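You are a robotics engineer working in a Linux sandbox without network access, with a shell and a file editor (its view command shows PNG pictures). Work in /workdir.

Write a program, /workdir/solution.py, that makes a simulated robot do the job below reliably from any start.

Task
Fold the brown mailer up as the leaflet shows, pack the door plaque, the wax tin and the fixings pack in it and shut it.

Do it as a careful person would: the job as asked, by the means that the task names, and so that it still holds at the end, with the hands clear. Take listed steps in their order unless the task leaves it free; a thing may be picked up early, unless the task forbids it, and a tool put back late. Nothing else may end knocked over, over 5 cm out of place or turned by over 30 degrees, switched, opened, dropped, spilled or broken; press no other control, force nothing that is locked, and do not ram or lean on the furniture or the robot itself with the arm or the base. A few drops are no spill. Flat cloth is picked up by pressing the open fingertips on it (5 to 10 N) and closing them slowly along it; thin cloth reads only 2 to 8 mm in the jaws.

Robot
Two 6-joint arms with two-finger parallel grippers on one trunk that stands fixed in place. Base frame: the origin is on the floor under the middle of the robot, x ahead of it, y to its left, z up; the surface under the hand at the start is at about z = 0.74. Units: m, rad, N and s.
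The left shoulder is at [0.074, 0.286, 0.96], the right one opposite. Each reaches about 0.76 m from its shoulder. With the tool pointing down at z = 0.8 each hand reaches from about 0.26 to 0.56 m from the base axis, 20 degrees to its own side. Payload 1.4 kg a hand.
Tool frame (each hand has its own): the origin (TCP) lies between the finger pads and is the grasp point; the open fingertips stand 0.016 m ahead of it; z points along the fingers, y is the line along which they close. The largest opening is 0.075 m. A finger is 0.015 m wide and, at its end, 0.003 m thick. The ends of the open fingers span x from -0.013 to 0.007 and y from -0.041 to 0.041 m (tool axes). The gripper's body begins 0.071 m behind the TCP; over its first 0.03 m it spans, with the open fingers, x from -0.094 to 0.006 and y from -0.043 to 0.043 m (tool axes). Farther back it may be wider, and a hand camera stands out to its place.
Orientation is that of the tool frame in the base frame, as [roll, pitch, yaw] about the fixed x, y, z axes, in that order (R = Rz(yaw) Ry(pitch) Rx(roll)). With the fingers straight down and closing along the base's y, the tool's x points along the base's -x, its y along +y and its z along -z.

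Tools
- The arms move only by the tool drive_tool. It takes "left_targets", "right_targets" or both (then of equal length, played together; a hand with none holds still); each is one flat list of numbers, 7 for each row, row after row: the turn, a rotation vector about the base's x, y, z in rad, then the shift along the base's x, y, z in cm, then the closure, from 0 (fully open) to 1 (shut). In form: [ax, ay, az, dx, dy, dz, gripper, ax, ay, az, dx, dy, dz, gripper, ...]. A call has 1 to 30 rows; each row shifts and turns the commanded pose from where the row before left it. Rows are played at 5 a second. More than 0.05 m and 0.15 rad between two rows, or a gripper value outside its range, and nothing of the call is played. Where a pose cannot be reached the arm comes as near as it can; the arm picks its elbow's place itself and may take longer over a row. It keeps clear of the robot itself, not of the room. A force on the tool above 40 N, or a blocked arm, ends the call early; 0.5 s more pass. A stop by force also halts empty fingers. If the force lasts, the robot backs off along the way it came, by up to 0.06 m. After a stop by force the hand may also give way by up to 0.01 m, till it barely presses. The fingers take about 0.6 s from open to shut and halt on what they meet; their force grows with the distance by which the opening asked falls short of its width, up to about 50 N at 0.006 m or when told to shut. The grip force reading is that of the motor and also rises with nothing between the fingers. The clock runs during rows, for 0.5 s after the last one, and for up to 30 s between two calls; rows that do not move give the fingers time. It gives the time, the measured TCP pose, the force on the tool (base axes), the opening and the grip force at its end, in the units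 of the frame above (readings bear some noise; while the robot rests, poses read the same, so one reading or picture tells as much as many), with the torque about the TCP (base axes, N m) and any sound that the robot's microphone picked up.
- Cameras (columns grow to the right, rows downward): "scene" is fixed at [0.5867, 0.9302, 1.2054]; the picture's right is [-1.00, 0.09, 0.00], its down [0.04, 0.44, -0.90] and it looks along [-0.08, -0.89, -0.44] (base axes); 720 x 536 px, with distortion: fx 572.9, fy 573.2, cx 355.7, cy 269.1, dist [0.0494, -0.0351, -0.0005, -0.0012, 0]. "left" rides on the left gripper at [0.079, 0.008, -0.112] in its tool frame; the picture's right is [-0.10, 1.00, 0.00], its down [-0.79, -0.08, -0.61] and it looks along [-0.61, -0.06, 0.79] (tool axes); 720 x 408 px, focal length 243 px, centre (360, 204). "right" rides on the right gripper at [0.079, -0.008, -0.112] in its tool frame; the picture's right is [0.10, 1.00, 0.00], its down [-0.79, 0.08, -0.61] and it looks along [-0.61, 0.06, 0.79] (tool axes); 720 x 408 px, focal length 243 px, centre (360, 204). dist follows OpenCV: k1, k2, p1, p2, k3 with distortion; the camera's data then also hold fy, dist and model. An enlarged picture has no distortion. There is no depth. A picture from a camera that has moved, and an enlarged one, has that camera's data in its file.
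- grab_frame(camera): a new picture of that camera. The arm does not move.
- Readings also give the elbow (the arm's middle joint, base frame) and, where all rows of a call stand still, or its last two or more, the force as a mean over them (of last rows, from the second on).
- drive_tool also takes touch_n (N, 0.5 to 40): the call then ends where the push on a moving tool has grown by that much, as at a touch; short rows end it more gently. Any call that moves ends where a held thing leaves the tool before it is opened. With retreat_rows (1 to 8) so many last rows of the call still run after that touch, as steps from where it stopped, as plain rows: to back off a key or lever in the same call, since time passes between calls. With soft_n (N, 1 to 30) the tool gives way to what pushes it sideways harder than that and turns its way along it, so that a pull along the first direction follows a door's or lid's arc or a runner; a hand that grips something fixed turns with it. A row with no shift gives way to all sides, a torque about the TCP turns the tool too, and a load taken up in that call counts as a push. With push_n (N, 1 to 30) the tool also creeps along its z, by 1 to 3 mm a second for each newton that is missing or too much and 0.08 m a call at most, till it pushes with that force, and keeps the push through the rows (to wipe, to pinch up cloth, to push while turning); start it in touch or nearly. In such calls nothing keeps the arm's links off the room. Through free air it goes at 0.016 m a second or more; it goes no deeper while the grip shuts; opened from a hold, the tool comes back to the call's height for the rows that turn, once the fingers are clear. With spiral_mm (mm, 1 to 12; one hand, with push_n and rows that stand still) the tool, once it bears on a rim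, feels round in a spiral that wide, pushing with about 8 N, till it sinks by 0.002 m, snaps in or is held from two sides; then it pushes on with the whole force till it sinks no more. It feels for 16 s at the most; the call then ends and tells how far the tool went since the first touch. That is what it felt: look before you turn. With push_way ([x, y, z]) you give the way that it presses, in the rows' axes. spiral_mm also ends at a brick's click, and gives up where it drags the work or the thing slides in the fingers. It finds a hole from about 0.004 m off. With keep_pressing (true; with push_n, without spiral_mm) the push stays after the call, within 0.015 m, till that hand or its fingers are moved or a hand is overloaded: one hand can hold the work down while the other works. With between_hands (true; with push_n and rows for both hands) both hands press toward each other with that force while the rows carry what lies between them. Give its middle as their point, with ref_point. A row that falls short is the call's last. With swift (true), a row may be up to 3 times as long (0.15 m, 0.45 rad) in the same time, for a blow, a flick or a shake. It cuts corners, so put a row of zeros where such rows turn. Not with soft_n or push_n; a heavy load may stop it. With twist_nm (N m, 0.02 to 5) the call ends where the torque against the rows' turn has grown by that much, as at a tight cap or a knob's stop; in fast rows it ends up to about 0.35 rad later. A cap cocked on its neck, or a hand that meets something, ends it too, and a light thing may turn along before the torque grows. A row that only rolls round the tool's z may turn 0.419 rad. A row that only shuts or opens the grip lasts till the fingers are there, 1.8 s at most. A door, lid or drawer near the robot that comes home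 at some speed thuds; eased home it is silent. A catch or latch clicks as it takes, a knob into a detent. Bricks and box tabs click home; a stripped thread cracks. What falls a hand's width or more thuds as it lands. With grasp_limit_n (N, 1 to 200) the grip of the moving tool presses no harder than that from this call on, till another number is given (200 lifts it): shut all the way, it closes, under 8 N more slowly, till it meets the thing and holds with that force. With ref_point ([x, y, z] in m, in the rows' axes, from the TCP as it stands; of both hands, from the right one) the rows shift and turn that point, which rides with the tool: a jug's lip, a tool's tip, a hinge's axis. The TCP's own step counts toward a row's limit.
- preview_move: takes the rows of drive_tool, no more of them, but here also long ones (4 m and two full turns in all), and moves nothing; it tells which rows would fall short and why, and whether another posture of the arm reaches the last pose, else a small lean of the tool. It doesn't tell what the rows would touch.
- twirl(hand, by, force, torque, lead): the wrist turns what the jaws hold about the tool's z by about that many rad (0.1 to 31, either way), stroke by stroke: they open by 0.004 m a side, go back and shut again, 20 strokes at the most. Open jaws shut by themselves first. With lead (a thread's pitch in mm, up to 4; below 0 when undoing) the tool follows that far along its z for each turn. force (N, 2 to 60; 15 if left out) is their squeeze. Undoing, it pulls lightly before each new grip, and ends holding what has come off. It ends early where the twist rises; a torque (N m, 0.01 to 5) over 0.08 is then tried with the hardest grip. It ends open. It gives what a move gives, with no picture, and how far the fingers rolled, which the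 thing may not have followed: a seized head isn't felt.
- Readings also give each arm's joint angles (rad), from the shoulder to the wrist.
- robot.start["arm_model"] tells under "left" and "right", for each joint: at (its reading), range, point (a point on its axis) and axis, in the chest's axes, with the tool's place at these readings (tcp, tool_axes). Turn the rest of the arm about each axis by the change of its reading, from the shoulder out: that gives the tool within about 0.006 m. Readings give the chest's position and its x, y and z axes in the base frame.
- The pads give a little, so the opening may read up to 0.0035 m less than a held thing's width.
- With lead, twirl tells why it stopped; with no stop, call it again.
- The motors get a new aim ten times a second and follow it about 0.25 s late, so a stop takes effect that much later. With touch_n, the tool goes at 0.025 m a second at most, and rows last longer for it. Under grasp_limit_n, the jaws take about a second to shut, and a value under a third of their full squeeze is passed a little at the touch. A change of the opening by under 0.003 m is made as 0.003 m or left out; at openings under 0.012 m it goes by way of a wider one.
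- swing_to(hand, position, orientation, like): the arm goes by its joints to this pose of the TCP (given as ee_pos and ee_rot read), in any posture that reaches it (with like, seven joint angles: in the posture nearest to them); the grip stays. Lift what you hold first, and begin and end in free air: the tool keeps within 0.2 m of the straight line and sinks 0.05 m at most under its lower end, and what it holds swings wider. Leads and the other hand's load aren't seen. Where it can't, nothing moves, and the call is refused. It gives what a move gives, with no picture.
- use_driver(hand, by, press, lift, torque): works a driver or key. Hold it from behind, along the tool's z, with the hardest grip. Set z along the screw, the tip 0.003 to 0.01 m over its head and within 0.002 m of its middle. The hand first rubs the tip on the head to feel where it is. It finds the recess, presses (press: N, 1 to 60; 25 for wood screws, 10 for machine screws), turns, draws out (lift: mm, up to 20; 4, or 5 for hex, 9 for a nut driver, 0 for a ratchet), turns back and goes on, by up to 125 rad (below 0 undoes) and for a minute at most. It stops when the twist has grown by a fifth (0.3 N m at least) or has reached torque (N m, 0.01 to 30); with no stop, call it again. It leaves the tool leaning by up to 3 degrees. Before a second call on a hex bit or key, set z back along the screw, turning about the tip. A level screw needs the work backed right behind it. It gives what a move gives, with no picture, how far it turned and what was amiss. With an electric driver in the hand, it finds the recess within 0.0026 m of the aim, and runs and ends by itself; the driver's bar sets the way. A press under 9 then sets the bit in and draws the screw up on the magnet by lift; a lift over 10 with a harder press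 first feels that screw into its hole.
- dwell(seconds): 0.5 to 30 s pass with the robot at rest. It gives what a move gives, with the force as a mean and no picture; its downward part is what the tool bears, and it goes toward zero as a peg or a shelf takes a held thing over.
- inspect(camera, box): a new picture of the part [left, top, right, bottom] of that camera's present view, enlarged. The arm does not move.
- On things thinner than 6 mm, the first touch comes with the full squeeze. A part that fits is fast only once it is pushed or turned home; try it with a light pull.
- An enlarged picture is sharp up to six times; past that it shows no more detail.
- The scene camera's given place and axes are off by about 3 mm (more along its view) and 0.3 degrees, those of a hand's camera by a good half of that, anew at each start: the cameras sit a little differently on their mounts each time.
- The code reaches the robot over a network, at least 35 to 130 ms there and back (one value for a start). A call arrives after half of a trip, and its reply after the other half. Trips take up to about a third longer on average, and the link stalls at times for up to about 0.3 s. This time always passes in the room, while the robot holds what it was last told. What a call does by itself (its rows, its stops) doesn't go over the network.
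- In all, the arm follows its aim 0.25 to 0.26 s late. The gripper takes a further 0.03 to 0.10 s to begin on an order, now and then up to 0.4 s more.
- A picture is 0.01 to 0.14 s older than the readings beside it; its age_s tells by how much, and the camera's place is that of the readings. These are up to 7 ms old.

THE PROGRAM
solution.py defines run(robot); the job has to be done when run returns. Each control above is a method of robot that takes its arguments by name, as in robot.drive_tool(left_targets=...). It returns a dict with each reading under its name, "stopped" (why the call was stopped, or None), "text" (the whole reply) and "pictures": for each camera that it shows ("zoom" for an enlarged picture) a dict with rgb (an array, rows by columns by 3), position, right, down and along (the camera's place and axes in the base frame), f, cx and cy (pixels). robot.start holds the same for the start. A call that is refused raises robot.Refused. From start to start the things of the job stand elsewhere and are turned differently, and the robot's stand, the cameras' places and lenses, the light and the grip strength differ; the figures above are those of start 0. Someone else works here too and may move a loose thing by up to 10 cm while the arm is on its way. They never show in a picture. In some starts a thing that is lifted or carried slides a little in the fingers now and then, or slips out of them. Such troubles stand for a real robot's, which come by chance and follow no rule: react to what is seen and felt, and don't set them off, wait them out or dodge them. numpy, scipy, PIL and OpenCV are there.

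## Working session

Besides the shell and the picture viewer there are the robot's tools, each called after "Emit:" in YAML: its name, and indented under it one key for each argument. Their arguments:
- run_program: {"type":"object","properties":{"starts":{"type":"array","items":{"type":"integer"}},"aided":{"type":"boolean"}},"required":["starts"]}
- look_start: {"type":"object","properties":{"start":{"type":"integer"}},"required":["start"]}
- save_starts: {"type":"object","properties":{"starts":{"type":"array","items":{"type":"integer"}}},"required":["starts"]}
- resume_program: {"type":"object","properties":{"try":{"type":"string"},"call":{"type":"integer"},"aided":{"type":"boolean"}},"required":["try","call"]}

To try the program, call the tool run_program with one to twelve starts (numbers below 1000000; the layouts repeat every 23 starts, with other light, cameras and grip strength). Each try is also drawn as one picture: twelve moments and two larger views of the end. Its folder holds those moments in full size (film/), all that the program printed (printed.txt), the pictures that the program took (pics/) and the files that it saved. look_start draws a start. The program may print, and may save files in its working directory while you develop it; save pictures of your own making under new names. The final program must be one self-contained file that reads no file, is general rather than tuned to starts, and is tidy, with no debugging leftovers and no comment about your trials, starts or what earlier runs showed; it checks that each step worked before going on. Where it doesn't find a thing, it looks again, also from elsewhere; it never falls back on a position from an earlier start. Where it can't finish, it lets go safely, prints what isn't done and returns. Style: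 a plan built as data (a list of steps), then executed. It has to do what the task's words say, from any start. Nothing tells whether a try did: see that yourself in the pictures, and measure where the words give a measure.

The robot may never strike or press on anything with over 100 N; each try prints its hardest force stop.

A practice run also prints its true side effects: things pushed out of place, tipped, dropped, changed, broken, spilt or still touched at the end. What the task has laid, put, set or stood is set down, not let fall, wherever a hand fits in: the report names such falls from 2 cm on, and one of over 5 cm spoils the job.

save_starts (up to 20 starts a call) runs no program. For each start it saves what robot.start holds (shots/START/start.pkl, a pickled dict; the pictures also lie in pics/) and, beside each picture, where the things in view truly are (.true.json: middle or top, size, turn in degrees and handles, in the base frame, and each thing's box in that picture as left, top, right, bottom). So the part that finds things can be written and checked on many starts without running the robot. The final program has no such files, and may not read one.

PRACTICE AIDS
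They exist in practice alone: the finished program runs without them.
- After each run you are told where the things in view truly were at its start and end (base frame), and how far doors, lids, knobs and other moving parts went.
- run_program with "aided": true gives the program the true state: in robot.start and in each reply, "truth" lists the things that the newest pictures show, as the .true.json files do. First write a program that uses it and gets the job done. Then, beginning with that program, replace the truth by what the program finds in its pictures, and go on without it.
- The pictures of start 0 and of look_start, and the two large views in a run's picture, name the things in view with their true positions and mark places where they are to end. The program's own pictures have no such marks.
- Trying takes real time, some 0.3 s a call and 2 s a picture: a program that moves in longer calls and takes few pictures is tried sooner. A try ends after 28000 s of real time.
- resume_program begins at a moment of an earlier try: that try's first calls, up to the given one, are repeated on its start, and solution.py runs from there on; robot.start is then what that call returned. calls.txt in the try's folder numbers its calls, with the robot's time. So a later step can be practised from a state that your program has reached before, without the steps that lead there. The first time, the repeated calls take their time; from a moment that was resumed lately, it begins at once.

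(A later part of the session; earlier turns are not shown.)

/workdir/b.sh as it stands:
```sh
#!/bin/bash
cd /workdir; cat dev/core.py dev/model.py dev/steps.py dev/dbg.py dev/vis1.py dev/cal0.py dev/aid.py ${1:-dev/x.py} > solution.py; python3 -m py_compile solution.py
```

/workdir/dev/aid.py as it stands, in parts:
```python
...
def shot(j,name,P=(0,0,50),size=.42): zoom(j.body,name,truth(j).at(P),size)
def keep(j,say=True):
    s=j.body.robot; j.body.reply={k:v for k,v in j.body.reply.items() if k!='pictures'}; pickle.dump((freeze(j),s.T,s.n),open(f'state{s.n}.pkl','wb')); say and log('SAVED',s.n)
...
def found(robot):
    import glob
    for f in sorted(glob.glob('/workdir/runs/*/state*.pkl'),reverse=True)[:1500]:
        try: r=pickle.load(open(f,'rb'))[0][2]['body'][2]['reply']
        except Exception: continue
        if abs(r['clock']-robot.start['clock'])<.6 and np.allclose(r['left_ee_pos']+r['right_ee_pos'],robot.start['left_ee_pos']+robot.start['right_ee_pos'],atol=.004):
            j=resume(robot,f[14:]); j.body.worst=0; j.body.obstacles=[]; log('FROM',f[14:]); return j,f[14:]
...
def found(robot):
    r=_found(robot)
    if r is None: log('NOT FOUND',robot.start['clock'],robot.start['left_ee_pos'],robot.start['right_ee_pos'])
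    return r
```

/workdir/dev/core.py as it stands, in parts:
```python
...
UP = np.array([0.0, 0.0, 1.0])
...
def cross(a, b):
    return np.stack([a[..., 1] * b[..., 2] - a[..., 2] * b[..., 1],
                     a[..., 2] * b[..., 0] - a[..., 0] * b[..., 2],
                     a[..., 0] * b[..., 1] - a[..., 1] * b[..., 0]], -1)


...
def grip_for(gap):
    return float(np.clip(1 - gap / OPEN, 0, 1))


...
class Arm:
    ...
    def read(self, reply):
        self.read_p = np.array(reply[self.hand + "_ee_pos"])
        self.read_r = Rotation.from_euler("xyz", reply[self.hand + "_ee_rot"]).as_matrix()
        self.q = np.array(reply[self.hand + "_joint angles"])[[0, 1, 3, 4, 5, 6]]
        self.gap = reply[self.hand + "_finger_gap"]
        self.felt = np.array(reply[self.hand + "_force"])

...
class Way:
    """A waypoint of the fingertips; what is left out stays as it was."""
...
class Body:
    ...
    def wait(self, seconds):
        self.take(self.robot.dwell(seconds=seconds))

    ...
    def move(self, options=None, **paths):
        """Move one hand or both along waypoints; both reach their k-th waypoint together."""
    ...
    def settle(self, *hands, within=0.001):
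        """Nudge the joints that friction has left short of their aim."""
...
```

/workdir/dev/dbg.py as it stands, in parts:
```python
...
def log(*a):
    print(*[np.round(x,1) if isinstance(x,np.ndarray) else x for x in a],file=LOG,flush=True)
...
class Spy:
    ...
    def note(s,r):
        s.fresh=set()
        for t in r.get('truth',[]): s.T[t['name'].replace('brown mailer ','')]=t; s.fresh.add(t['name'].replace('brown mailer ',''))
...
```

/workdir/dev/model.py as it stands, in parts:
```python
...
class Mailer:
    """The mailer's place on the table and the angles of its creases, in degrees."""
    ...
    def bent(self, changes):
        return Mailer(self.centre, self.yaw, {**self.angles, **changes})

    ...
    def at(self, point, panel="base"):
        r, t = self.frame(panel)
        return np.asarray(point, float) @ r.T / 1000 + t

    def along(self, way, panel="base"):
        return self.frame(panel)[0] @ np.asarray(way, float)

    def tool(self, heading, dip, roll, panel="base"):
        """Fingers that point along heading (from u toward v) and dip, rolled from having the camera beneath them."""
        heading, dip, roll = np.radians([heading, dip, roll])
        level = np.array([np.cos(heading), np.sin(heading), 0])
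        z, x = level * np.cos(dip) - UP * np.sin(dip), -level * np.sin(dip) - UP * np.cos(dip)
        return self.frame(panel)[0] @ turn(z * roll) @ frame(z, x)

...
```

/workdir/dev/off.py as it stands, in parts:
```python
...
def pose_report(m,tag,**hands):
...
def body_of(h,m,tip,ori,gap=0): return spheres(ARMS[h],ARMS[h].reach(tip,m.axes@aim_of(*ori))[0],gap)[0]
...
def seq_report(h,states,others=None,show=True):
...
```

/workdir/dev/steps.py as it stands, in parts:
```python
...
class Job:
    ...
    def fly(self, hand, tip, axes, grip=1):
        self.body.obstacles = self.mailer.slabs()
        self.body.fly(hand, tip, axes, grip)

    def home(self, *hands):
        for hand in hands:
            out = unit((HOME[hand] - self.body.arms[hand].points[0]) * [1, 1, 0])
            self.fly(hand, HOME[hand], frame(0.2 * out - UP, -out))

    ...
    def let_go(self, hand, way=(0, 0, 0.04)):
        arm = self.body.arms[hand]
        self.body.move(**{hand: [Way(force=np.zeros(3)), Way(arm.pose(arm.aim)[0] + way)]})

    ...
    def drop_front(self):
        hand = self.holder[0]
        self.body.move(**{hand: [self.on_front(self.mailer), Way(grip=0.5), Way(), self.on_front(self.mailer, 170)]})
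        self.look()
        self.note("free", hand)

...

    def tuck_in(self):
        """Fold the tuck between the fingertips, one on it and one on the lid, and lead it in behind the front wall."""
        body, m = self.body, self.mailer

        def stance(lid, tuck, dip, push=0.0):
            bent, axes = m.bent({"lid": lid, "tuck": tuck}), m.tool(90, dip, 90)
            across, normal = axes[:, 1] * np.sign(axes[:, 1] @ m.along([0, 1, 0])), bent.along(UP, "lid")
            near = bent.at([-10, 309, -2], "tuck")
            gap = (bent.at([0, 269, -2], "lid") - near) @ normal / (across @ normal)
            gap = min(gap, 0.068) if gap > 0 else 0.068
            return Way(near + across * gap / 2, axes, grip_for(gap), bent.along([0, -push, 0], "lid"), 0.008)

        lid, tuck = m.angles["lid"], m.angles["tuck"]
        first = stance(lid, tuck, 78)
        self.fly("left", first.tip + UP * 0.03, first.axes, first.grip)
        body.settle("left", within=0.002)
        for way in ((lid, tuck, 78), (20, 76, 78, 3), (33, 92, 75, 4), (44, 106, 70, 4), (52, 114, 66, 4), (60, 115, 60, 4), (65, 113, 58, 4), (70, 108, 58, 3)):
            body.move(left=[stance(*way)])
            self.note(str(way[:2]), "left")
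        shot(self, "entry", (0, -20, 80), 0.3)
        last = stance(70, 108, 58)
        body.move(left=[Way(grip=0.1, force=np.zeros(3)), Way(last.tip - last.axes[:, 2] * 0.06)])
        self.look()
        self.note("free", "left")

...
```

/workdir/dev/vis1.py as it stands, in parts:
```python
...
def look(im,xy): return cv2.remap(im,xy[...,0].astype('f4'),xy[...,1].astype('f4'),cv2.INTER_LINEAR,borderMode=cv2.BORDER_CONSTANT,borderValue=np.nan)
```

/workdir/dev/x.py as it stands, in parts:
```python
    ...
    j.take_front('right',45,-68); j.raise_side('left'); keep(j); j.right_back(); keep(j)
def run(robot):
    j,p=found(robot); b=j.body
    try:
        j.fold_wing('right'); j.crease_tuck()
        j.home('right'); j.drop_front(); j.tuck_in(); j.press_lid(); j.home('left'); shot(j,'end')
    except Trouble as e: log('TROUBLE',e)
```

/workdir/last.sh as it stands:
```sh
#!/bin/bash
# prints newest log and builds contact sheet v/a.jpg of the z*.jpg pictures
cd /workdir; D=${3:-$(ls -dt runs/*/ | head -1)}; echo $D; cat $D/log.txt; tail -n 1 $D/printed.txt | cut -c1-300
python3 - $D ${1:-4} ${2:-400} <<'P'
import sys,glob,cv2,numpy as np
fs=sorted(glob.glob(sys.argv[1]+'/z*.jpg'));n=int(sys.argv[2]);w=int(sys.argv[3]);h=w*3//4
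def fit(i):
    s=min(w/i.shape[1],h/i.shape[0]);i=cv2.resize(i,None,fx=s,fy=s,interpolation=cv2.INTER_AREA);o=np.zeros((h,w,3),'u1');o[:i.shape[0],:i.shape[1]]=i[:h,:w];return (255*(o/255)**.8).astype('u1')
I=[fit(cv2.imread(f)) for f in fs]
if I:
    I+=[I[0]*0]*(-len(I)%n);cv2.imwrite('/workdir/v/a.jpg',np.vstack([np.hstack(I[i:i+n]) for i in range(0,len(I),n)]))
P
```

```bash
cd /workdir && cat > o6.py <<'E'
exec(open('o5.py').read().split("print('WING')")[0])
A=m.bent({'left wing':88,'right wing':88,'tuck':58}).angles
for c,yaw in(((.385,.14),-90),((.37,.13),-95),((.38,.14),-105)):
  m=Mailer(c,yaw,A); print(c,yaw)
  for u,o in((15,(188,30,90)),(15,(186,25,90))):
    pose_report(m,str((u,o)),right=(m.at([u,77,32]),m.tool(*o),75,('back',)))
  HB=body_of('right',m,m.at([15,77,32]),(188,30,90),75)
  st=[]
  for lid,tuck,dip,gap in((1,58,80,70),(20,75,84,68),(35,92,85,60),(48,108,78,52),(60,114,66,48),(66,110,62,48),(90,90,75,70)):
    b=m.bent({'lid':lid,'tuck':tuck}); R=m.tool(90,dip,90); y=R[:,1]*np.sign(R[:,1]@m.along([0,1,0]))
    st.append((b,b.at([0,269+38,-2],'tuck')+y*gap/2000 if lid<80 else b.at([0,229,-2],'lid')-y*.035,R,gap,('tuck','lid')))
  seq_report('left',st,HB)
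E
python3 o6.py
```

```text
(0.385, 0.14) -90
(15, (188, 30, 90)) | R: q[0.5,1.3,1.0,0.3,0.6,0.7] lid=-2 base=5 table=6 right_wing=10 right_back_ear=11 right_outer=12
(15, (186, 25, 90)) | R: q[0.5,1.2,1.1,0.0,0.6,0.8] lid=-2 table=3 base=4 right_wing=7 right_back_ear=8 right_outer=9 right_inner=12
    0 [ 0.5  0.5  1.1  1.3  1.7 -1.1] {'tuck': 12, 'joint3': 15}
    1 [ 0.6  0.4  1.4  1.2  1.6 -1. ] {'tuck': 13}
    2 [ 0.6  0.4  1.6  1.1  1.6 -1. ] {'tuck': 13}
    3 [ 0.6  0.3  1.9  0.8  1.7 -0.9] {'tuck': 12, 'lid': 16}
    4 [ 0.7  0.2  2.2  0.5  1.8 -0.9] {'tuck': 14, 'lid': 16}
    5 [ 0.8  0.1  2.3  0.3  1.9 -0.9] {'tuck': 14, 'lid': 14, 'front': 20}
    6 [ 0.7  0.3  2.2  0.5  1.7 -0.9] {'lid': 13, 'front': 20}
(0.37, 0.13) -95
(15, (188, 30, 90)) | R: q[0.5,1.1,1.3,0.0,0.7,0.8] lid=-2 base=5 table=6 right_wing=10 right_back_ear=11 right_outer=12
(15, (186, 25, 90)) | R: q[0.5,1.1,1.4,-0.2,0.6,0.9] lid=-2 table=3 base=4 right_wing=7 right_back_ear=8 right_outer=9 right_inner=12
    0 [ 0.6  0.5  1.2  1.3  1.6 -1.1] {'tuck': 12, 'joint3': 17}
    1 [ 0.6  0.4  1.5  1.2  1.6 -1.1] {'tuck': 13}
    2 [ 0.6  0.3  1.7  1.1  1.6 -1. ] {'tuck': 13}
    3 [ 0.7  0.2  2.   0.8  1.7 -1. ] {'tuck': 12, 'lid': 16}
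    4 [ 0.8  0.1  2.2  0.4  1.8 -0.9] {'tuck': 14, 'lid': 16}
    5 [ 0.8  0.1  2.3  0.3  1.9 -0.9] {'tuck': 14, 'lid': 14, 'front': 20}
    6 [ 0.8  0.2  2.3  0.4  1.7 -0.9] {'lid': 13, 'front': 20}
(0.38, 0.14) -105
(15, (188, 30, 90)) | R: q[0.5,1.0,1.6,-0.3,0.8,1.0] lid=-2 base=5 table=6 right_wing=10 right_back_ear=11 right_outer=12
(15, (186, 25, 90)) | R: q[0.5,1.1,1.6,-0.5,0.8,1.1] lid=-2 table=3 base=4 right_wing=7 right_back_ear=8 right_outer=9 right_inner=12
    0 [ 0.5  0.5  1.2  1.3  1.6 -1.3] {'tuck': 12, 'joint3': 18}
    1 [ 0.6  0.4  1.5  1.2  1.6 -1.3] {'tuck': 13}
    2 [ 0.6  0.3  1.7  1.   1.6 -1.2] {'tuck': 13}
    3 [ 0.6  0.2  2.   0.8  1.6 -1.2] {'tuck': 12, 'lid': 16}
    4 [ 0.7  0.   2.3  0.4  1.7 -1.2] {'tuck': 14, 'lid': 16}
    5 [ 0.7  0.   2.4  0.2  1.8 -1.2] {'tuck': 14, 'lid': 14, 'front': 20}
    6 [ 0.7  0.2  2.3  0.4  1.7 -1.2] {'lid': 13, 'front': 20}
```

```bash
cd /workdir && python3 - <<'E'
s=open('dev/steps.py').read()
a=s.index('    def tuck_in(self')
s=s[:a]+'''    def back_stop(self, gap=0.06):
        """Stand one finger on the table behind the back wall and the other against that wall's top."""
        body, m = self.body, self.mailer
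        axes = m.tool(191, 32, 90)
        foot = -axes[:, 1] * np.sign(axes[2, 1]) * (gap / 2 + 0.002)
        self.fly("right", m.at([14, 100, 25]) - foot, axes, grip_for(gap))
        body.move(right=[Way(m.at([14, 90, 7]) - foot)])
        body.settle("right", within=0.002)
        body.move(right=[Way(m.at([14, 81, 6]) - foot, step=0.004), Way(m.at([14, 81, -1.5]) - foot, step=0.004)] +
                  [Way(force=np.r_[-UP * force, cross(foot, -UP * force)]) for force in (3, 10)])
        self.look()
        self.note("stop", "right")

    def shut_lid(self):
        """Fold the tuck between the fingertips, one on it and one on the lid, lead it in behind the front wall and press the lid down."""
        body, m = self.body, self.mailer

        def attitude(dip):
            axes = m.tool(90, dip, 90)
            return axes, axes[:, 1] * np.sign(axes[:, 1] @ m.along([0, 1, 0]))

        def pinching(lid, tuck, dip, push=0.0):
            bent, (axes, across) = m.bent({"lid": lid, "tuck": tuck}), attitude(dip)
            near, normal = bent.at([0, 307, -2], "tuck"), bent.along(UP, "lid")
            gap = min((bent.at([0, 269, -2], "lid") - near) @ normal / (across @ normal) + np.interp(tuck, [60, 100], [0.02, 0]), 0.07)
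            return Way(near + across * gap / 2, axes, grip_for(gap), bent.along([0, -push, push / 4], "lid"), 0.008)

        def pressing(lid, push, gap=0.07):
            bent, (axes, across) = m.bent({"lid": lid}), attitude(72)
            force = bent.along([0, 0, push], "lid")
            return Way(bent.at([0, 232, -2], "lid") - across * gap / 2, axes, grip_for(gap), np.r_[force, cross(across * gap / 2, force)], 0.008)

        lid, tuck = m.angles["lid"], m.angles["tuck"]
        first = pinching(lid, tuck, 80)
        self.fly("left", first.tip + UP * 0.03, first.axes, first.grip)
        body.settle("left", within=0.002)
        for way in ((lid, tuck, 80), (20, 76, 83, 3), (33, 92, 84, 4), (44, 106, 80, 5), (52, 114, 73, 5), (60, 115, 66, 5), (66, 112, 62, 5)):
            body.move(left=[pinching(*way)])
            self.note(str(way[:2]), "left")
        shot(self, "entry", (0, -20, 80), 0.3)
        for lid, push in ((69, 3), (76, 4), (83, 5), (90, 6), (90, 11)):
            body.move(left=[pressing(lid, push)])
            self.note(str(lid), "left")
        body.wait(8)
        self.note("home", "left", "right")
        self.let_go("left", UP * 0.06)
        self.let_go("right", m.along([0.02, 0.02, 0.02]))
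        body.wait(3)
        self.look()
        self.note("free", "left")
'''
open('dev/steps.py','w').write(s)
s=open('dev/x.py').read()
s=s[:s.index('def run(robot)')]+'''def run(robot):
    j,p=found(robot); b=j.body
    try:
        j.drop_front(); j.back_stop(); keep(j); j.shut_lid(); j.home('left'); shot(j,'end'); b.wait(20); j.note('end')
    except Trouble as e: log('TROUBLE',e)
'''
open('dev/x.py','w').write(s)
E
./b.sh
```

```text
(no output)
```

Emit:
resume_program:
  try: "078_start20"
  call: 447
  aided: true

```text
start 20: the program ran to its end; ended at 966 s after 33 calls; force stops 0; side effects: none; picture: runs/079_start20/film.png
truly, at the start (base frame, m): brown mailer middle [0.36, 0.133, 0.741], turned -57.0 degrees; door plaque middle [0.31, -0.181, 0.765], turned -156.0 degrees; brown mailer inside top [0.363, 0.135, 0.743], turned -57.0 degrees; wax tin middle [0.338, -0.256, 0.765], turned -159.0 degrees; fixings pack middle [0.367, -0.33, 0.765], turned -164.0 degrees; order board middle [0.338, -0.256, 0.748], turned -159.0 degrees; brown mailer front wall middle [0.273, 0.077, 0.741], turned to 0.0 degrees (shut 90.0, open 0.0); brown mailer right front ear middle [0.348, -0.036, 0.741], turned to -0.0 degrees (shut 90.0, open 0.0); brown mailer left front ear middle [0.201, 0.19, 0.741], turned to -0.0 degrees (shut 90.0, open 0.0); brown mailer right outer wall middle [0.439, 0.011, 0.741], turned to 0.0 degrees (shut 90.0, open 0.0); brown mailer right inner wall middle [0.482, -0.055, 0.741], turned to 0.0 degrees (shut 90.0, open 0.0); brown mailer right wall top middle [0.461, -0.022, 0.741], turned to 0.0 degrees (shut 90.0, open 0.0); brown mailer left outer wall middle [0.28, 0.254, 0.741], turned to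 0.0 degrees (shut 90.0, open 0.0); brown mailer back wall middle [0.446, 0.189, 0.741], turned to -0.0 degrees (shut 90.0, open 0.0); brown mailer left wall top middle [0.258, 0.288, 0.741], turned to 0.0 degrees (shut 90.0, open 0.0); brown mailer right back ear middle [0.519, 0.075, 0.741], turned to 0.0 degrees (shut 90.0, open 0.0)
truly, at the end (base frame, m): brown mailer middle [0.39, 0.144, 0.741], turned -90.0 degrees; brown mailer back wall middle [0.456, 0.144, 0.778], turned to 90.7 degrees (shut 90.0, open 0.0); brown mailer right inner wall middle [0.39, 0.042, 0.78], turned to 98.8 degrees (shut 90.0, open 0.0); brown mailer lid middle [0.402, 0.144, 0.85], turned to 55.7 degrees (shut 90.0, open 0.0); brown mailer right outer wall middle [0.39, 0.035, 0.778], turned to 89.7 degrees (shut 90.0, open 0.0); brown mailer right wall top middle [0.39, 0.038, 0.815], turned to 80.6 degrees (shut 90.0, open 0.0); brown mailer right lid wing middle [0.386, 0.046, 0.828], turned to 88.6 degrees (shut 90.0, open 0.0); brown mailer right front ear middle [0.354, 0.038, 0.776], turned to 89.6 degrees (shut 90.0, open 0.0); brown mailer front wall middle [0.324, 0.144, 0.778], turned to 90.8 degrees (shut 90.0, open 0.0); brown mailer left inner wall middle [0.39, 0.245, 0.779], turned to 97.6 degrees (shut 90.0, open 0.0); brown mailer left lid wing middle [0.386, 0.241, 0.828], turned to 89.3 degrees (shut 90.0, open 0.0); brown mailer left wall top middle [0.39, 0.249, 0.815], turned to 81.7 degrees (shut 90.0, open 0.0); brown mailer left outer wall middle [0.39, 0.252, 0.778], turned to 89.7 degrees (shut 90.0, open 0.0); brown mailer tuck flap middle [0.317, 0.144, 0.873], turned to 57.0 degrees (shut 90.0, open 0.0); order board middle [0.338, -0.256, 0.748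], turned -159.0 degrees; leaflet middle [0.873, 0.132, 0.873], turned -91.0 degrees
truly, parts that move: brown mailer front wall turns from 90 (shut) to 0 (open) degrees: 0 at the start, 0 to 91.1 on the way, 90.8 at the end; brown mailer right front ear turns from 90 (shut) to 0 (open) degrees: -0 at the start, -0 to 89.6 on the way, 89.6 at the end; brown mailer left front ear turns from 90 (shut) to 0 (open) degrees: -0 at the start, -0 to -0 on the way, -0 at the end; brown mailer right outer wall turns from 90 (shut) to 0 (open) degrees: 0 at the start, 0 to 89.7 on the way, 89.7 at the end; brown mailer right inner wall turns from 90 (shut) to 0 (open) degrees: 0 at the start, 0 to 98.8 on the way, 98.8 at the end; brown mailer right wall top turns from 90 (shut) to 0 (open) degrees: 0 at the start, 0 to 80.6 on the way, 80.6 at the end; brown mailer left outer wall turns from 90 (shut) to 0 (open) degrees: 0 at the start, 0 to 89.7 on the way, 89.7 at the end; brown mailer back wall turns from 90 (shut) to 0 (open) degrees: -0 at the start, -0 to 91.1 on the way, 90.7 at the end
```

```bash
cd /workdir && ./last.sh 2 600
```

```text
runs/079_start20/
FROM 078_start20/state447.pkl
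#448 t883 free L[-55,-68,102] e[-1,3,-1] F[0,0,-1] gap37.8/0N | front=89 back=89 tuck=57 RW=89 LW=89 | 389,144,-90.5  
#456 t899 stop R[2,79,22] e[2,1,-6] F[1,1,8] gap59.7/0N | front=89 back=89 RW=89 LW=89 | 386,144,-90.3  MISS 85
SAVED 456
#460 t908 (0.5, 57.1) L[-2,62,229] e[-2,-2,0] F[0,2,1] gap53.7/0N | front=89 back=90 tuck=61 RW=89 LW=89 | 386,144,-90.5  
#461 t910 (20, 76) L[-2,11,193] e[-2,-2,-4] F[0,2,2] gap50.8/0N | front=89 back=91 lid=18 tuck=78 RW=89 LW=89 | 386,144,-90.5  
#462 t912 (33, 92) L[-2,-13,162] e[-2,-3,-4] F[1,2,3] gap47.8/0N | back=91 lid=32 tuck=91 RW=89 LW=89 | 386,144,-90.5  
#463 t914 (44, 106) L[-4,-25,138] e[-4,-5,-2] F[0,-2,4] gap46.2/1N | front=89 back=91 lid=45 tuck=97 RW=89 LW=89 | 387,144,-90.0  
#464 t916 (52, 114) L[-5,-32,121] e[-5,-8,-4] F[1,-3,6] gap44.8/2N | front=89 back=91 lid=55 tuck=100 RW=89 LW=89 | 387,144,-90.0  
#465 t917 (60, 115) L[-6,-38,108] e[-6,-8,-3] F[0,-5,5] gap45.1/4N | front=90 back=91 lid=62 tuck=99 RW=89 LW=89 | 387,144,-90.0  
#466 t918 (66, 112) L[-6,-43,97] e[-6,-8,-4] F[0,-4,2] gap45.1/5N | front=91 back=91 lid=68 tuck=96 RW=89 LW=89 | 388,144,-90.0  
#468 t919 69 L[-2,-54,95] e[-1,-4,-4] F[-1,0,2] gap70.5/2N | front=91 back=91 lid=68 tuck=69 RW=89 LW=89 | 385,143,-90.0  
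#469 t920 76 L[-1,-60,83] e[1,-7,-5] F[0,0,3] gap70.5/1N | front=91 back=91 lid=76 tuck=58 RW=89 LW=89 | 384,143,-90.0  
#470 t922 83 L[-1,-62,71] e[0,-8,-6] F[0,1,2] gap70.5/1N | front=91 back=91 lid=84 tuck=58 RW=89 LW=89 | 383,143,-90.0  
#471 t923 90 L[-2,-62,65] e[0,-6,-1] F[1,-2,8] gap70.2/0N | front=91 back=91 lid=87 tuck=51 RW=89 LW=89 | 383,143,-90.0  
#472 t923 90 L[-2,-63,63] e[0,-7,-2] F[0,-2,12] gap70.5/1N | front=91 back=91 lid=87 tuck=48 RW=89 LW=89 | 383,143,-90.0  
#473 t932 home L[-1,-63,63] e[0,-7,-3] F[0,-2,12] gap70.5/2N R[1,82,22] e[2,1,-7] F[0,0,7] gap59.9/0N | front=91 back=91 lid=87 tuck=43 RW=89 LW=89 | 383,143,-90.0  
#476 t939 free L[-1,-55,127] e[1,1,1] F[0,0,-2] gap70.2/0N | front=91 back=91 lid=60 tuck=54 RW=89 LW=89 | 383,143,-90.0  MISS 6
#480 t966 end | front=91 back=91 lid=56 RW=89 LW=89 | 390,144,-90.0  
```

```bash
cd /workdir && python3 - <<'E'
s=open('dev/steps.py').read()
s=s.replace('''        for way in ((lid, tuck, 80), (20, 76, 83, 3), (33, 92, 84, 4), (44, 106, 80, 5), (52, 114, 73, 5), (60, 115, 66, 5), (66, 112, 62, 5)):
            body.move(left=[pinching(*way)])
            self.note(str(way[:2]), "left")
''','''        for way in ((lid, tuck, 80), (18, 78, 83, 3), (28, 96, 84, 5), (37, 110, 80, 7), (45, 120, 73, 8), (54, 120, 66, 8), (61, 120, 61, 8), (67, 116, 58, 7)):
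            body.move(left=[pinching(*way)])
            self.note(str(way[:2]), "left")
''').replace('bent.at([0, 307, -2], "tuck")','bent.at([0, 311, -2], "tuck")').replace("np.interp(tuck, [60, 100], [0.02, 0]), 0.07)","np.interp(tuck, [60, 115], [0.025, 0.002]), 0.07)")
open('dev/steps.py','w').write(s)
s=open('dev/x.py').read()
s=s.replace("j.drop_front(); j.back_stop(); keep(j); ","")
open('dev/x.py','w').write(s)
E
./b.sh
```

```text
(no output)
```

Emit:
resume_program:
  try: "079_start20"
  call: 456
  aided: true

```text
start 20: the program ran to its end; ended at 967 s after 26 calls; force stops 0; side effects: none; picture: runs/080_start20/film.png
truly, at the start (base frame, m): brown mailer middle [0.36, 0.133, 0.741], turned -57.0 degrees; door plaque middle [0.31, -0.181, 0.765], turned -156.0 degrees; brown mailer inside top [0.363, 0.135, 0.743], turned -57.0 degrees; wax tin middle [0.338, -0.256, 0.765], turned -159.0 degrees; fixings pack middle [0.367, -0.33, 0.765], turned -164.0 degrees; order board middle [0.338, -0.256, 0.748], turned -159.0 degrees; brown mailer front wall middle [0.273, 0.077, 0.741], turned to 0.0 degrees (shut 90.0, open 0.0); brown mailer right front ear middle [0.348, -0.036, 0.741], turned to -0.0 degrees (shut 90.0, open 0.0); brown mailer left front ear middle [0.201, 0.19, 0.741], turned to -0.0 degrees (shut 90.0, open 0.0); brown mailer right outer wall middle [0.439, 0.011, 0.741], turned to 0.0 degrees (shut 90.0, open 0.0); brown mailer right inner wall middle [0.482, -0.055, 0.741], turned to 0.0 degrees (shut 90.0, open 0.0); brown mailer right wall top middle [0.461, -0.022, 0.741], turned to 0.0 degrees (shut 90.0, open 0.0); brown mailer left outer wall middle [0.28, 0.254, 0.741], turned to 0.0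 degrees (shut 90.0, open 0.0); brown mailer back wall middle [0.446, 0.189, 0.741], turned to -0.0 degrees (shut 90.0, open 0.0); brown mailer left wall top middle [0.258, 0.288, 0.741], turned to 0.0 degrees (shut 90.0, open 0.0); brown mailer right back ear middle [0.519, 0.075, 0.741], turned to 0.0 degrees (shut 90.0, open 0.0)
truly, at the end (base frame, m): brown mailer middle [0.378, 0.141, 0.741], turned -90.0 degrees; brown mailer back wall middle [0.444, 0.141, 0.778], turned to 90.7 degrees (shut 90.0, open 0.0); brown mailer right back ear middle [0.415, 0.036, 0.776], turned to 89.6 degrees (shut 90.0, open 0.0); brown mailer right inner wall middle [0.379, 0.04, 0.78], turned to 98.8 degrees (shut 90.0, open 0.0); brown mailer lid middle [0.39, 0.141, 0.851], turned to 55.3 degrees (shut 90.0, open 0.0); brown mailer right outer wall middle [0.379, 0.033, 0.778], turned to 89.7 degrees (shut 90.0, open 0.0); brown mailer right wall top middle [0.379, 0.036, 0.815], turned to 80.6 degrees (shut 90.0, open 0.0); brown mailer right lid wing middle [0.374, 0.043, 0.828], turned to 88.6 degrees (shut 90.0, open 0.0); brown mailer right front ear middle [0.343, 0.036, 0.776], turned to 89.6 degrees (shut 90.0, open 0.0); brown mailer front wall middle [0.312, 0.141, 0.778], turned to 90.8 degrees (shut 90.0, open 0.0); brown mailer left inner wall middle [0.378, 0.242, 0.779], turned to 97.6 degrees (shut 90.0, open 0.0); brown mailer left outer wall middle [0.378, 0.25, 0.778], turned to 89.7 degrees (shut 90.0, open 0.0); brown mailer left lid wing middle [0.373, 0.238, 0.828], turned to 89.3 degrees (shut 90.0, open 0.0); brown mailer left wall top middle [0.378, 0.246, 0.815], turned to 81.7 degrees (shut 90.0, open 0.0); brown mailer tuck flap middle [0.308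, 0.141, 0.869], turned to 65.8 degrees (shut 90.0, open 0.0); brown mailer left front ear middle [0.342, 0.246, 0.776], turned to 89.6 degrees (shut 90.0, open 0.0)
truly, parts that move: brown mailer front wall turns from 90 (shut) to 0 (open) degrees: 0 at the start, 0 to 91.1 on the way, 90.8 at the end; brown mailer right front ear turns from 90 (shut) to 0 (open) degrees: -0 at the start, -0 to 89.6 on the way, 89.6 at the end; brown mailer left front ear turns from 90 (shut) to 0 (open) degrees: -0 at the start, -0 to 89.6 on the way, 89.6 at the end; brown mailer right outer wall turns from 90 (shut) to 0 (open) degrees: 0 at the start, 0 to 89.7 on the way, 89.7 at the end; brown mailer right inner wall turns from 90 (shut) to 0 (open) degrees: 0 at the start, 0 to 98.8 on the way, 98.8 at the end; brown mailer right wall top turns from 90 (shut) to 0 (open) degrees: 0 at the start, 0 to 80.6 on the way, 80.6 at the end; brown mailer left outer wall turns from 90 (shut) to 0 (open) degrees: 0 at the start, 0 to 89.7 on the way, 89.7 at the end; brown mailer back wall turns from 90 (shut) to 0 (open) degrees: -0 at the start, -0 to 91.1 on the way, 90.7 at the end
```

```bash
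cd /workdir && ./last.sh 2 600
```

```text
runs/080_start20/
FROM 079_start20/state456.pkl
#461 t908 (0.5, 57.1) L[-3,62,232] e[-2,-2,-1] F[2,2,1] gap61.8/0N | front=89 back=90 tuck=61 RW=89 LW=89 | 386,144,-90.5  
#462 t910 (18, 78) L[-2,15,194] e[-1,-2,-5] F[1,3,3] gap61.8/0N | front=89 back=91 lid=17 tuck=79 RW=89 LW=89 | 386,144,-90.5  
#463 t912 (28, 96) L[-2,-5,164] e[-2,-5,-6] F[1,1,4] gap58.6/0N | front=89 back=91 lid=29 tuck=94 RW=89 LW=89 | 386,144,-90.5  
#464 t913 (37, 110) L[-3,-18,140] e[-3,-8,-9] F[0,-2,4] gap51.0/1N | front=89 back=91 lid=40 tuck=103 RW=89 LW=89 | 387,144,-90.5  
#465 t914 (45, 120) L[-4,-21,126] e[-4,-6,-7] F[0,-2,6] gap45.1/2N | front=89 back=91 lid=48 tuck=114 RW=89 LW=89 | 387,144,-90.0  
#466 t916 (54, 120) L[-4,-25,113] e[-4,-2,-6] F[0,-2,3] gap45.6/2N | front=89 back=91 lid=55 tuck=118 RW=89 LW=89 | 387,144,-90.0  
#467 t918 (61, 120) L[-4,-26,103] e[-3,1,-4] F[-1,-2,2] gap48.1/0N | front=89 back=91 lid=59 tuck=120 RW=89 LW=89 | 387,143,-90.0  
#468 t918 (67, 116) L[-4,-27,96] e[-2,3,-1] F[-1,-2,2] gap51.3/1N | front=89 back=91 lid=62 tuck=118 RW=89 LW=89 | 387,143,-90.0  
#470 t920 69 L[-1,-43,97] e[2,0,-1] F[-1,0,2] gap70.2/1N | front=89 back=91 lid=63 tuck=86 RW=89 LW=89 | 378,141,-90.0  
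#471 t921 76 L[0,-50,83] e[2,-7,-5] F[1,1,2] gap70.2/1N | front=89 back=91 lid=74 tuck=70 RW=89 LW=89 | 374,142,-90.0  
#472 t922 83 L[0,-52,71] e[2,-7,-5] F[1,2,3] gap70.2/1N | front=89 back=91 lid=83 tuck=68 RW=89 LW=89 | 374,142,-90.0  
#473 t923 90 L[-1,-52,66] e[2,-6,0] F[1,-2,9] gap69.9/1N | front=91 back=91 lid=86 tuck=57 RW=89 LW=89 | 374,142,-90.0  
#474 t924 90 L[0,-54,64] e[3,-7,-2] F[0,0,12] gap70.2/1N | front=91 back=91 lid=87 tuck=55 RW=89 LW=89 | 374,142,-90.0  
#475 t932 home L[0,-54,63] e[2,-8,-3] F[0,-1,12] gap70.2/1N R[0,91,22] e[2,1,-6] F[1,0,7] gap59.9/0N | front=91 back=91 lid=87 tuck=50 RW=89 LW=89 | 374,142,-90.0  
#478 t940 free L[-3,-50,126] e[-1,-3,0] F[0,-1,0] gap69.9/0N | front=91 back=91 lid=58 tuck=63 RW=89 LW=89 | 375,142,-90.0  MISS 6
#482 t966 end | front=91 back=91 lid=55 RW=89 LW=89 | 378,141,-89.7  
```

```bash
cd /workdir && python3 - <<'E'
s=open('dev/steps.py').read()
a=s.index('        def pressing(lid, push, gap'); b=s.index('        body.wait(8)\n        self.note("home"')
s=s[:a]+'''        def pressing(lid, dip, gap, along, down):
            bent, (axes, across) = m.bent({"lid": lid}), attitude(dip)
            force = bent.along([0, -along, down], "lid")
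            return Way(bent.at([0, 227, -2], "lid") - across * gap / 2, axes, grip_for(gap), np.r_[force, cross(across * gap / 2, force) * (along < 4)], 0.008)

        lid, tuck = m.angles["lid"], m.angles["tuck"]
        first = pinching(lid, tuck, 80)
        self.fly("left", first.tip + UP * 0.03, first.axes, first.grip)
        body.settle("left", within=0.002)
        for way in ((lid, tuck, 80), (18, 78, 83, 3), (28, 96, 84, 5), (37, 110, 80, 7), (45, 120, 73, 8), (54, 120, 66, 8)):
            body.move(left=[pinching(*way)])
            self.note(str(way[:2]), "left")
        for way in ((62, 61, 0.045, 7, 2), (70, 59, 0.045, 7, 3), (76, 64, 0.046, 5, 3), (80, 76, 0.05, 3, 4), (84, 86, 0.058, 1, 5), (90, 86, 0.062, 0, 6), (90, 86, 0.062, 0, 11)):
            body.move(left=[pressing(*way)])
            self.note(str(way[:2]), "left")
'''+s[b:]
open('dev/steps.py','w').write(s)
E
./b.sh
```

```text
(no output)
```

Emit:
resume_program:
  try: "079_start20"
  call: 456
  aided: true

```text
start 20: the program ran to its end; ended at 966 s after 24 calls; force stops 0; side effects: none; picture: runs/081_start20/film.png
truly, at the start (base frame, m): brown mailer middle [0.36, 0.133, 0.741], turned -57.0 degrees; door plaque middle [0.31, -0.181, 0.765], turned -156.0 degrees; brown mailer inside top [0.363, 0.135, 0.743], turned -57.0 degrees; wax tin middle [0.338, -0.256, 0.765], turned -159.0 degrees; fixings pack middle [0.367, -0.33, 0.765], turned -164.0 degrees; order board middle [0.338, -0.256, 0.748], turned -159.0 degrees; brown mailer front wall middle [0.273, 0.077, 0.741], turned to 0.0 degrees (shut 90.0, open 0.0); brown mailer right front ear middle [0.348, -0.036, 0.741], turned to -0.0 degrees (shut 90.0, open 0.0); brown mailer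 left front ear middle [0.201, 0.19, 0.741], turned to -0.0 degrees (shut 90.0, open 0.0); brown mailer right outer wall middle [0.439, 0.011, 0.741], turned to 0.0 degrees (shut 90.0, open 0.0); brown mailer right inner wall middle [0.482, -0.055, 0.741], turned to 0.0 degrees (shut 90.0, open 0.0); brown mailer right wall top middle [0.461, -0.022, 0.741], turned to 0.0 degrees (shut 90.0, open 0.0); brown mailer left outer wall middle [0.28, 0.254, 0.741], turned to 0.0 degrees (shut 90.0, open 0.0); brown mailer back wall middle [0.446, 0.189, 0.741], turned to -0.0 degrees (shut 90.0, open 0.0); brown mailer left wall top middle [0.258, 0.288, 0.741], turned to 0.0 degrees (shut 90.0, open 0.0); brown mailer right back ear middle [0.519, 0.075, 0.741], turned to 0.0 degrees (shut 90.0, open 0.0)
truly, at the end (base frame, m): brown mailer middle [0.379, 0.143, 0.741], turned -90.0 degrees; wax tin middle [0.381, 0.139, 0.751], turned -88.0 degrees; fixings pack middle [0.386, 0.08, 0.751], turned 180.0 degrees; brown mailer back wall middle [0.445, 0.143, 0.778], turned to 91.0 degrees (shut 90.0, open 0.0); brown mailer right back ear middle [0.414, 0.037, 0.776], turned to 89.6 degrees (shut 90.0, open 0.0); brown mailer lid middle [0.379, 0.143, 0.812], turned to 91.0 degrees (shut 90.0, open 0.0); brown mailer right lid wing middle [0.379, 0.045, 0.785], turned to 89.2 degrees (shut 90.0, open 0.0); brown mailer right inner wall middle [0.379, 0.041, 0.78], turned to 98.8 degrees (shut 90.0, open 0.0); brown mailer right outer wall middle [0.379, 0.034, 0.778], turned to 89.7 degrees (shut 90.0, open 0.0); brown mailer right wall top middle [0.379, 0.037, 0.815], turned to 80.6 degrees (shut 90.0, open 0.0); brown mailer right front ear middle [0.342, 0.038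, 0.777], turned to 89.6 degrees (shut 90.0, open 0.0); brown mailer left lid wing middle [0.379, 0.24, 0.785], turned to 89.3 degrees (shut 90.0, open 0.0); brown mailer tuck flap middle [0.315, 0.143, 0.777], turned to 88.7 degrees (shut 90.0, open 0.0); brown mailer front wall middle [0.312, 0.143, 0.778], turned to 89.3 degrees (shut 90.0, open 0.0); brown mailer left inner wall middle [0.379, 0.244, 0.779], turned to 97.6 degrees (shut 90.0, open 0.0); brown mailer left wall top middle [0.379, 0.248, 0.815], turned to 81.7 degrees (shut 90.0, open 0.0)
truly, parts that move: brown mailer front wall turns from 90 (shut) to 0 (open) degrees: 0 at the start, 0 to 89.4 on the way, 89.3 at the end; brown mailer right front ear turns from 90 (shut) to 0 (open) degrees: -0 at the start, -0 to 89.6 on the way, 89.6 at the end; brown mailer left front ear turns from 90 (shut) to 0 (open) degrees: -0 at the start, -0 to 89.6 on the way, 89.6 at the end; brown mailer right outer wall turns from 90 (shut) to 0 (open) degrees: 0 at the start, 0 to 89.7 on the way, 89.7 at the end; brown mailer right inner wall turns from 90 (shut) to 0 (open) degrees: 0 at the start, 0 to 98.8 on the way, 98.8 at the end; brown mailer right wall top turns from 90 (shut) to 0 (open) degrees: 0 at the start, 0 to 80.6 on the way, 80.6 at the end; brown mailer left outer wall turns from 90 (shut) to 0 (open) degrees: 0 at the start, 0 to 89.7 on the way, 89.7 at the end; brown mailer back wall turns from 90 (shut) to 0 (open) degrees: -0 at the start, -0 to 91.1 on the way, 91 at the end
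```

```bash
cd /workdir && ./last.sh 2 600
```

```text
runs/081_start20/
FROM 079_start20/state456.pkl
#460 t907 (0.5, 57.1) L[-1,61,232] e[-1,-3,-1] F[1,2,2] gap61.8/0N | back=90 tuck=61 RW=89 LW=89 | 386,144,-90.0  
#461 t909 (18, 78) L[-1,14,194] e[-1,-3,-5] F[0,1,3] gap61.8/0N | back=91 lid=17 tuck=79 RW=89 LW=89 | 386,144,-90.0  
#462 t911 (28, 96) L[-2,-5,164] e[-2,-5,-6] F[1,1,3] gap58.6/0N | back=91 lid=29 tuck=94 RW=89 LW=89 | 386,144,-90.0  
#463 t912 (37, 110) L[-4,-18,140] e[-4,-8,-8] F[1,-1,3] gap51.0/1N | front=89 back=91 lid=40 tuck=103 RW=89 LW=89 | 387,144,-90.0  
#464 t913 (45, 120) L[-4,-21,127] e[-4,-5,-6] F[0,-2,4] gap46.2/2N | front=89 back=91 lid=47 tuck=114 RW=89 LW=89 | 387,144,-90.0  
#465 t914 (54, 120) L[-4,-26,112] e[-4,-3,-6] F[1,-2,4] gap46.2/1N | front=89 back=91 lid=56 tuck=116 RW=89 LW=89 | 387,144,-90.0  
#466 t916 (62, 61) L[-3,-29,103] e[-3,0,-3] F[0,-1,2] gap44.3/2N | front=89 back=91 lid=61 tuck=119 RW=89 LW=89 | 387,144,-90.0  
#467 t917 (70, 59) L[-4,-30,96] e[-3,4,2] F[-1,-4,4] gap44.6/3N | front=89 back=91 lid=65 tuck=119 RW=89 LW=89 | 387,144,-90.0  
#468 t918 (76, 64) L[-5,-33,93] e[-4,7,6] F[-2,-4,4] gap44.8/3N | front=89 back=91 lid=67 tuck=117 RW=89 LW=89 | 388,143,-90.0  
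#469 t920 (80, 76) L[-3,-39,85] e[-2,6,0] F[-2,-1,2] gap51.3/0N | front=89 back=91 lid=75 tuck=101 RW=89 LW=89 | 388,143,-90.0  
#470 t921 (84, 86) L[-1,-43,80] e[0,6,-3] F[-1,0,2] gap57.5/1N | front=89 back=91 lid=81 tuck=97 RW=89 LW=89 | 387,143,-90.0  
#471 t922 (90, 86) L[1,-46,68] e[2,-2,-6] F[0,2,3] gap60.8/1N | front=89 back=91 lid=91 tuck=89 RW=89 LW=89 | 379,143,-90.0  
#472 t922 (90, 86) L[1,-47,67] e[2,-3,-7] F[0,2,9] gap60.8/2N | front=89 back=91 lid=91 tuck=89 RW=89 LW=89 | 379,143,-90.0  
#473 t931 home L[0,-47,67] e[2,-3,-7] F[-1,1,9] gap60.8/1N R[1,86,22] e[2,1,-6] F[1,-1,7] gap59.9/0N | front=89 back=91 lid=91 tuck=89 RW=89 LW=89 | 379,143,-90.0  
#476 t938 free L[-2,-45,134] e[0,-1,0] F[0,0,-1] gap60.5/0N | front=89 back=91 lid=91 tuck=89 RW=89 LW=89 | 379,143,-90.0  MISS 6
#480 t966 end | front=89 back=91 lid=91 tuck=89 RW=89 LW=89 | 379,143,-90.0  
```

View /workdir/v/a.jpg

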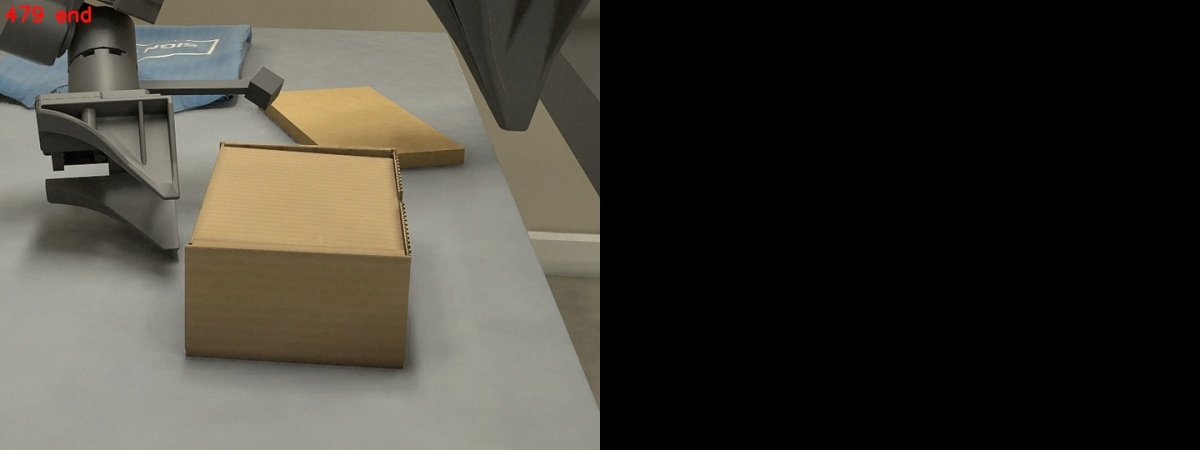

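```bash
cd /workdir; mkdir -p bak; cp -r dev bak/dev_081
```

```text
(no output)
```

```bash
cd /workdir && df -h . | tail -1; nproc; free -g | head -2; du -sh runs; cat > o6.py <<'E'
exec(open('o5.py').read().split("print('WING')")[0])
A=m.bent({'left wing':88,'right wing':88,'tuck':58}).angles
for c,yaw in(((.389,.144),-90.5),((.38,.14),-92)):
  m=Mailer(c,yaw,A); axes=m.tool(191,32,90); foot=-axes[:,1]*np.sign(axes[2,1])*.032
  for p in([14,100,25],[40,94,18],[14,90,7],[14,81,0]): pose_report(m,str(p),right=(m.at(p)-foot,axes,60,()))
E
python3 o6.py; ls runs/081_start20/pics | head
```

```text
/dev/vda        252G  2.2G   79G   3% /
2
               total        used        free      shared  buff/cache   available
Mem:               3           0           3           0           0           3
708M	runs
[14, 100, 25]  | R: MISS4 q[0.5,1.6,0.1,0.8,0.7,0.6] lim2:0.09 
[40, 94, 18]   | R: q[0.5,1.4,0.6,0.6,0.6,0.6] back=10 lid=10
[14, 90, 7]    | R: q[0.6,1.5,0.4,0.7,0.7,0.6] back=6 lid=8
[14, 81, 0]    | R: q[0.6,1.4,0.6,0.5,0.7,0.6] back=-2 lid=1 base=6 table=9
[14, 100, 25]  | R: q[0.5,1.4,0.6,0.6,0.7,0.7] 
[40, 94, 18]   | R: q[0.5,1.3,0.9,0.5,0.6,0.6] back=10 lid=10
[14, 90, 7]    | R: q[0.6,1.4,0.8,0.4,0.7,0.7] back=6 lid=8
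[14, 81, 0]    | R: q[0.6,1.3,0.9,0.4,0.7,0.7] back=-2 lid=1 base=6 table=9
548_zoom.json
548_zoom.png
```

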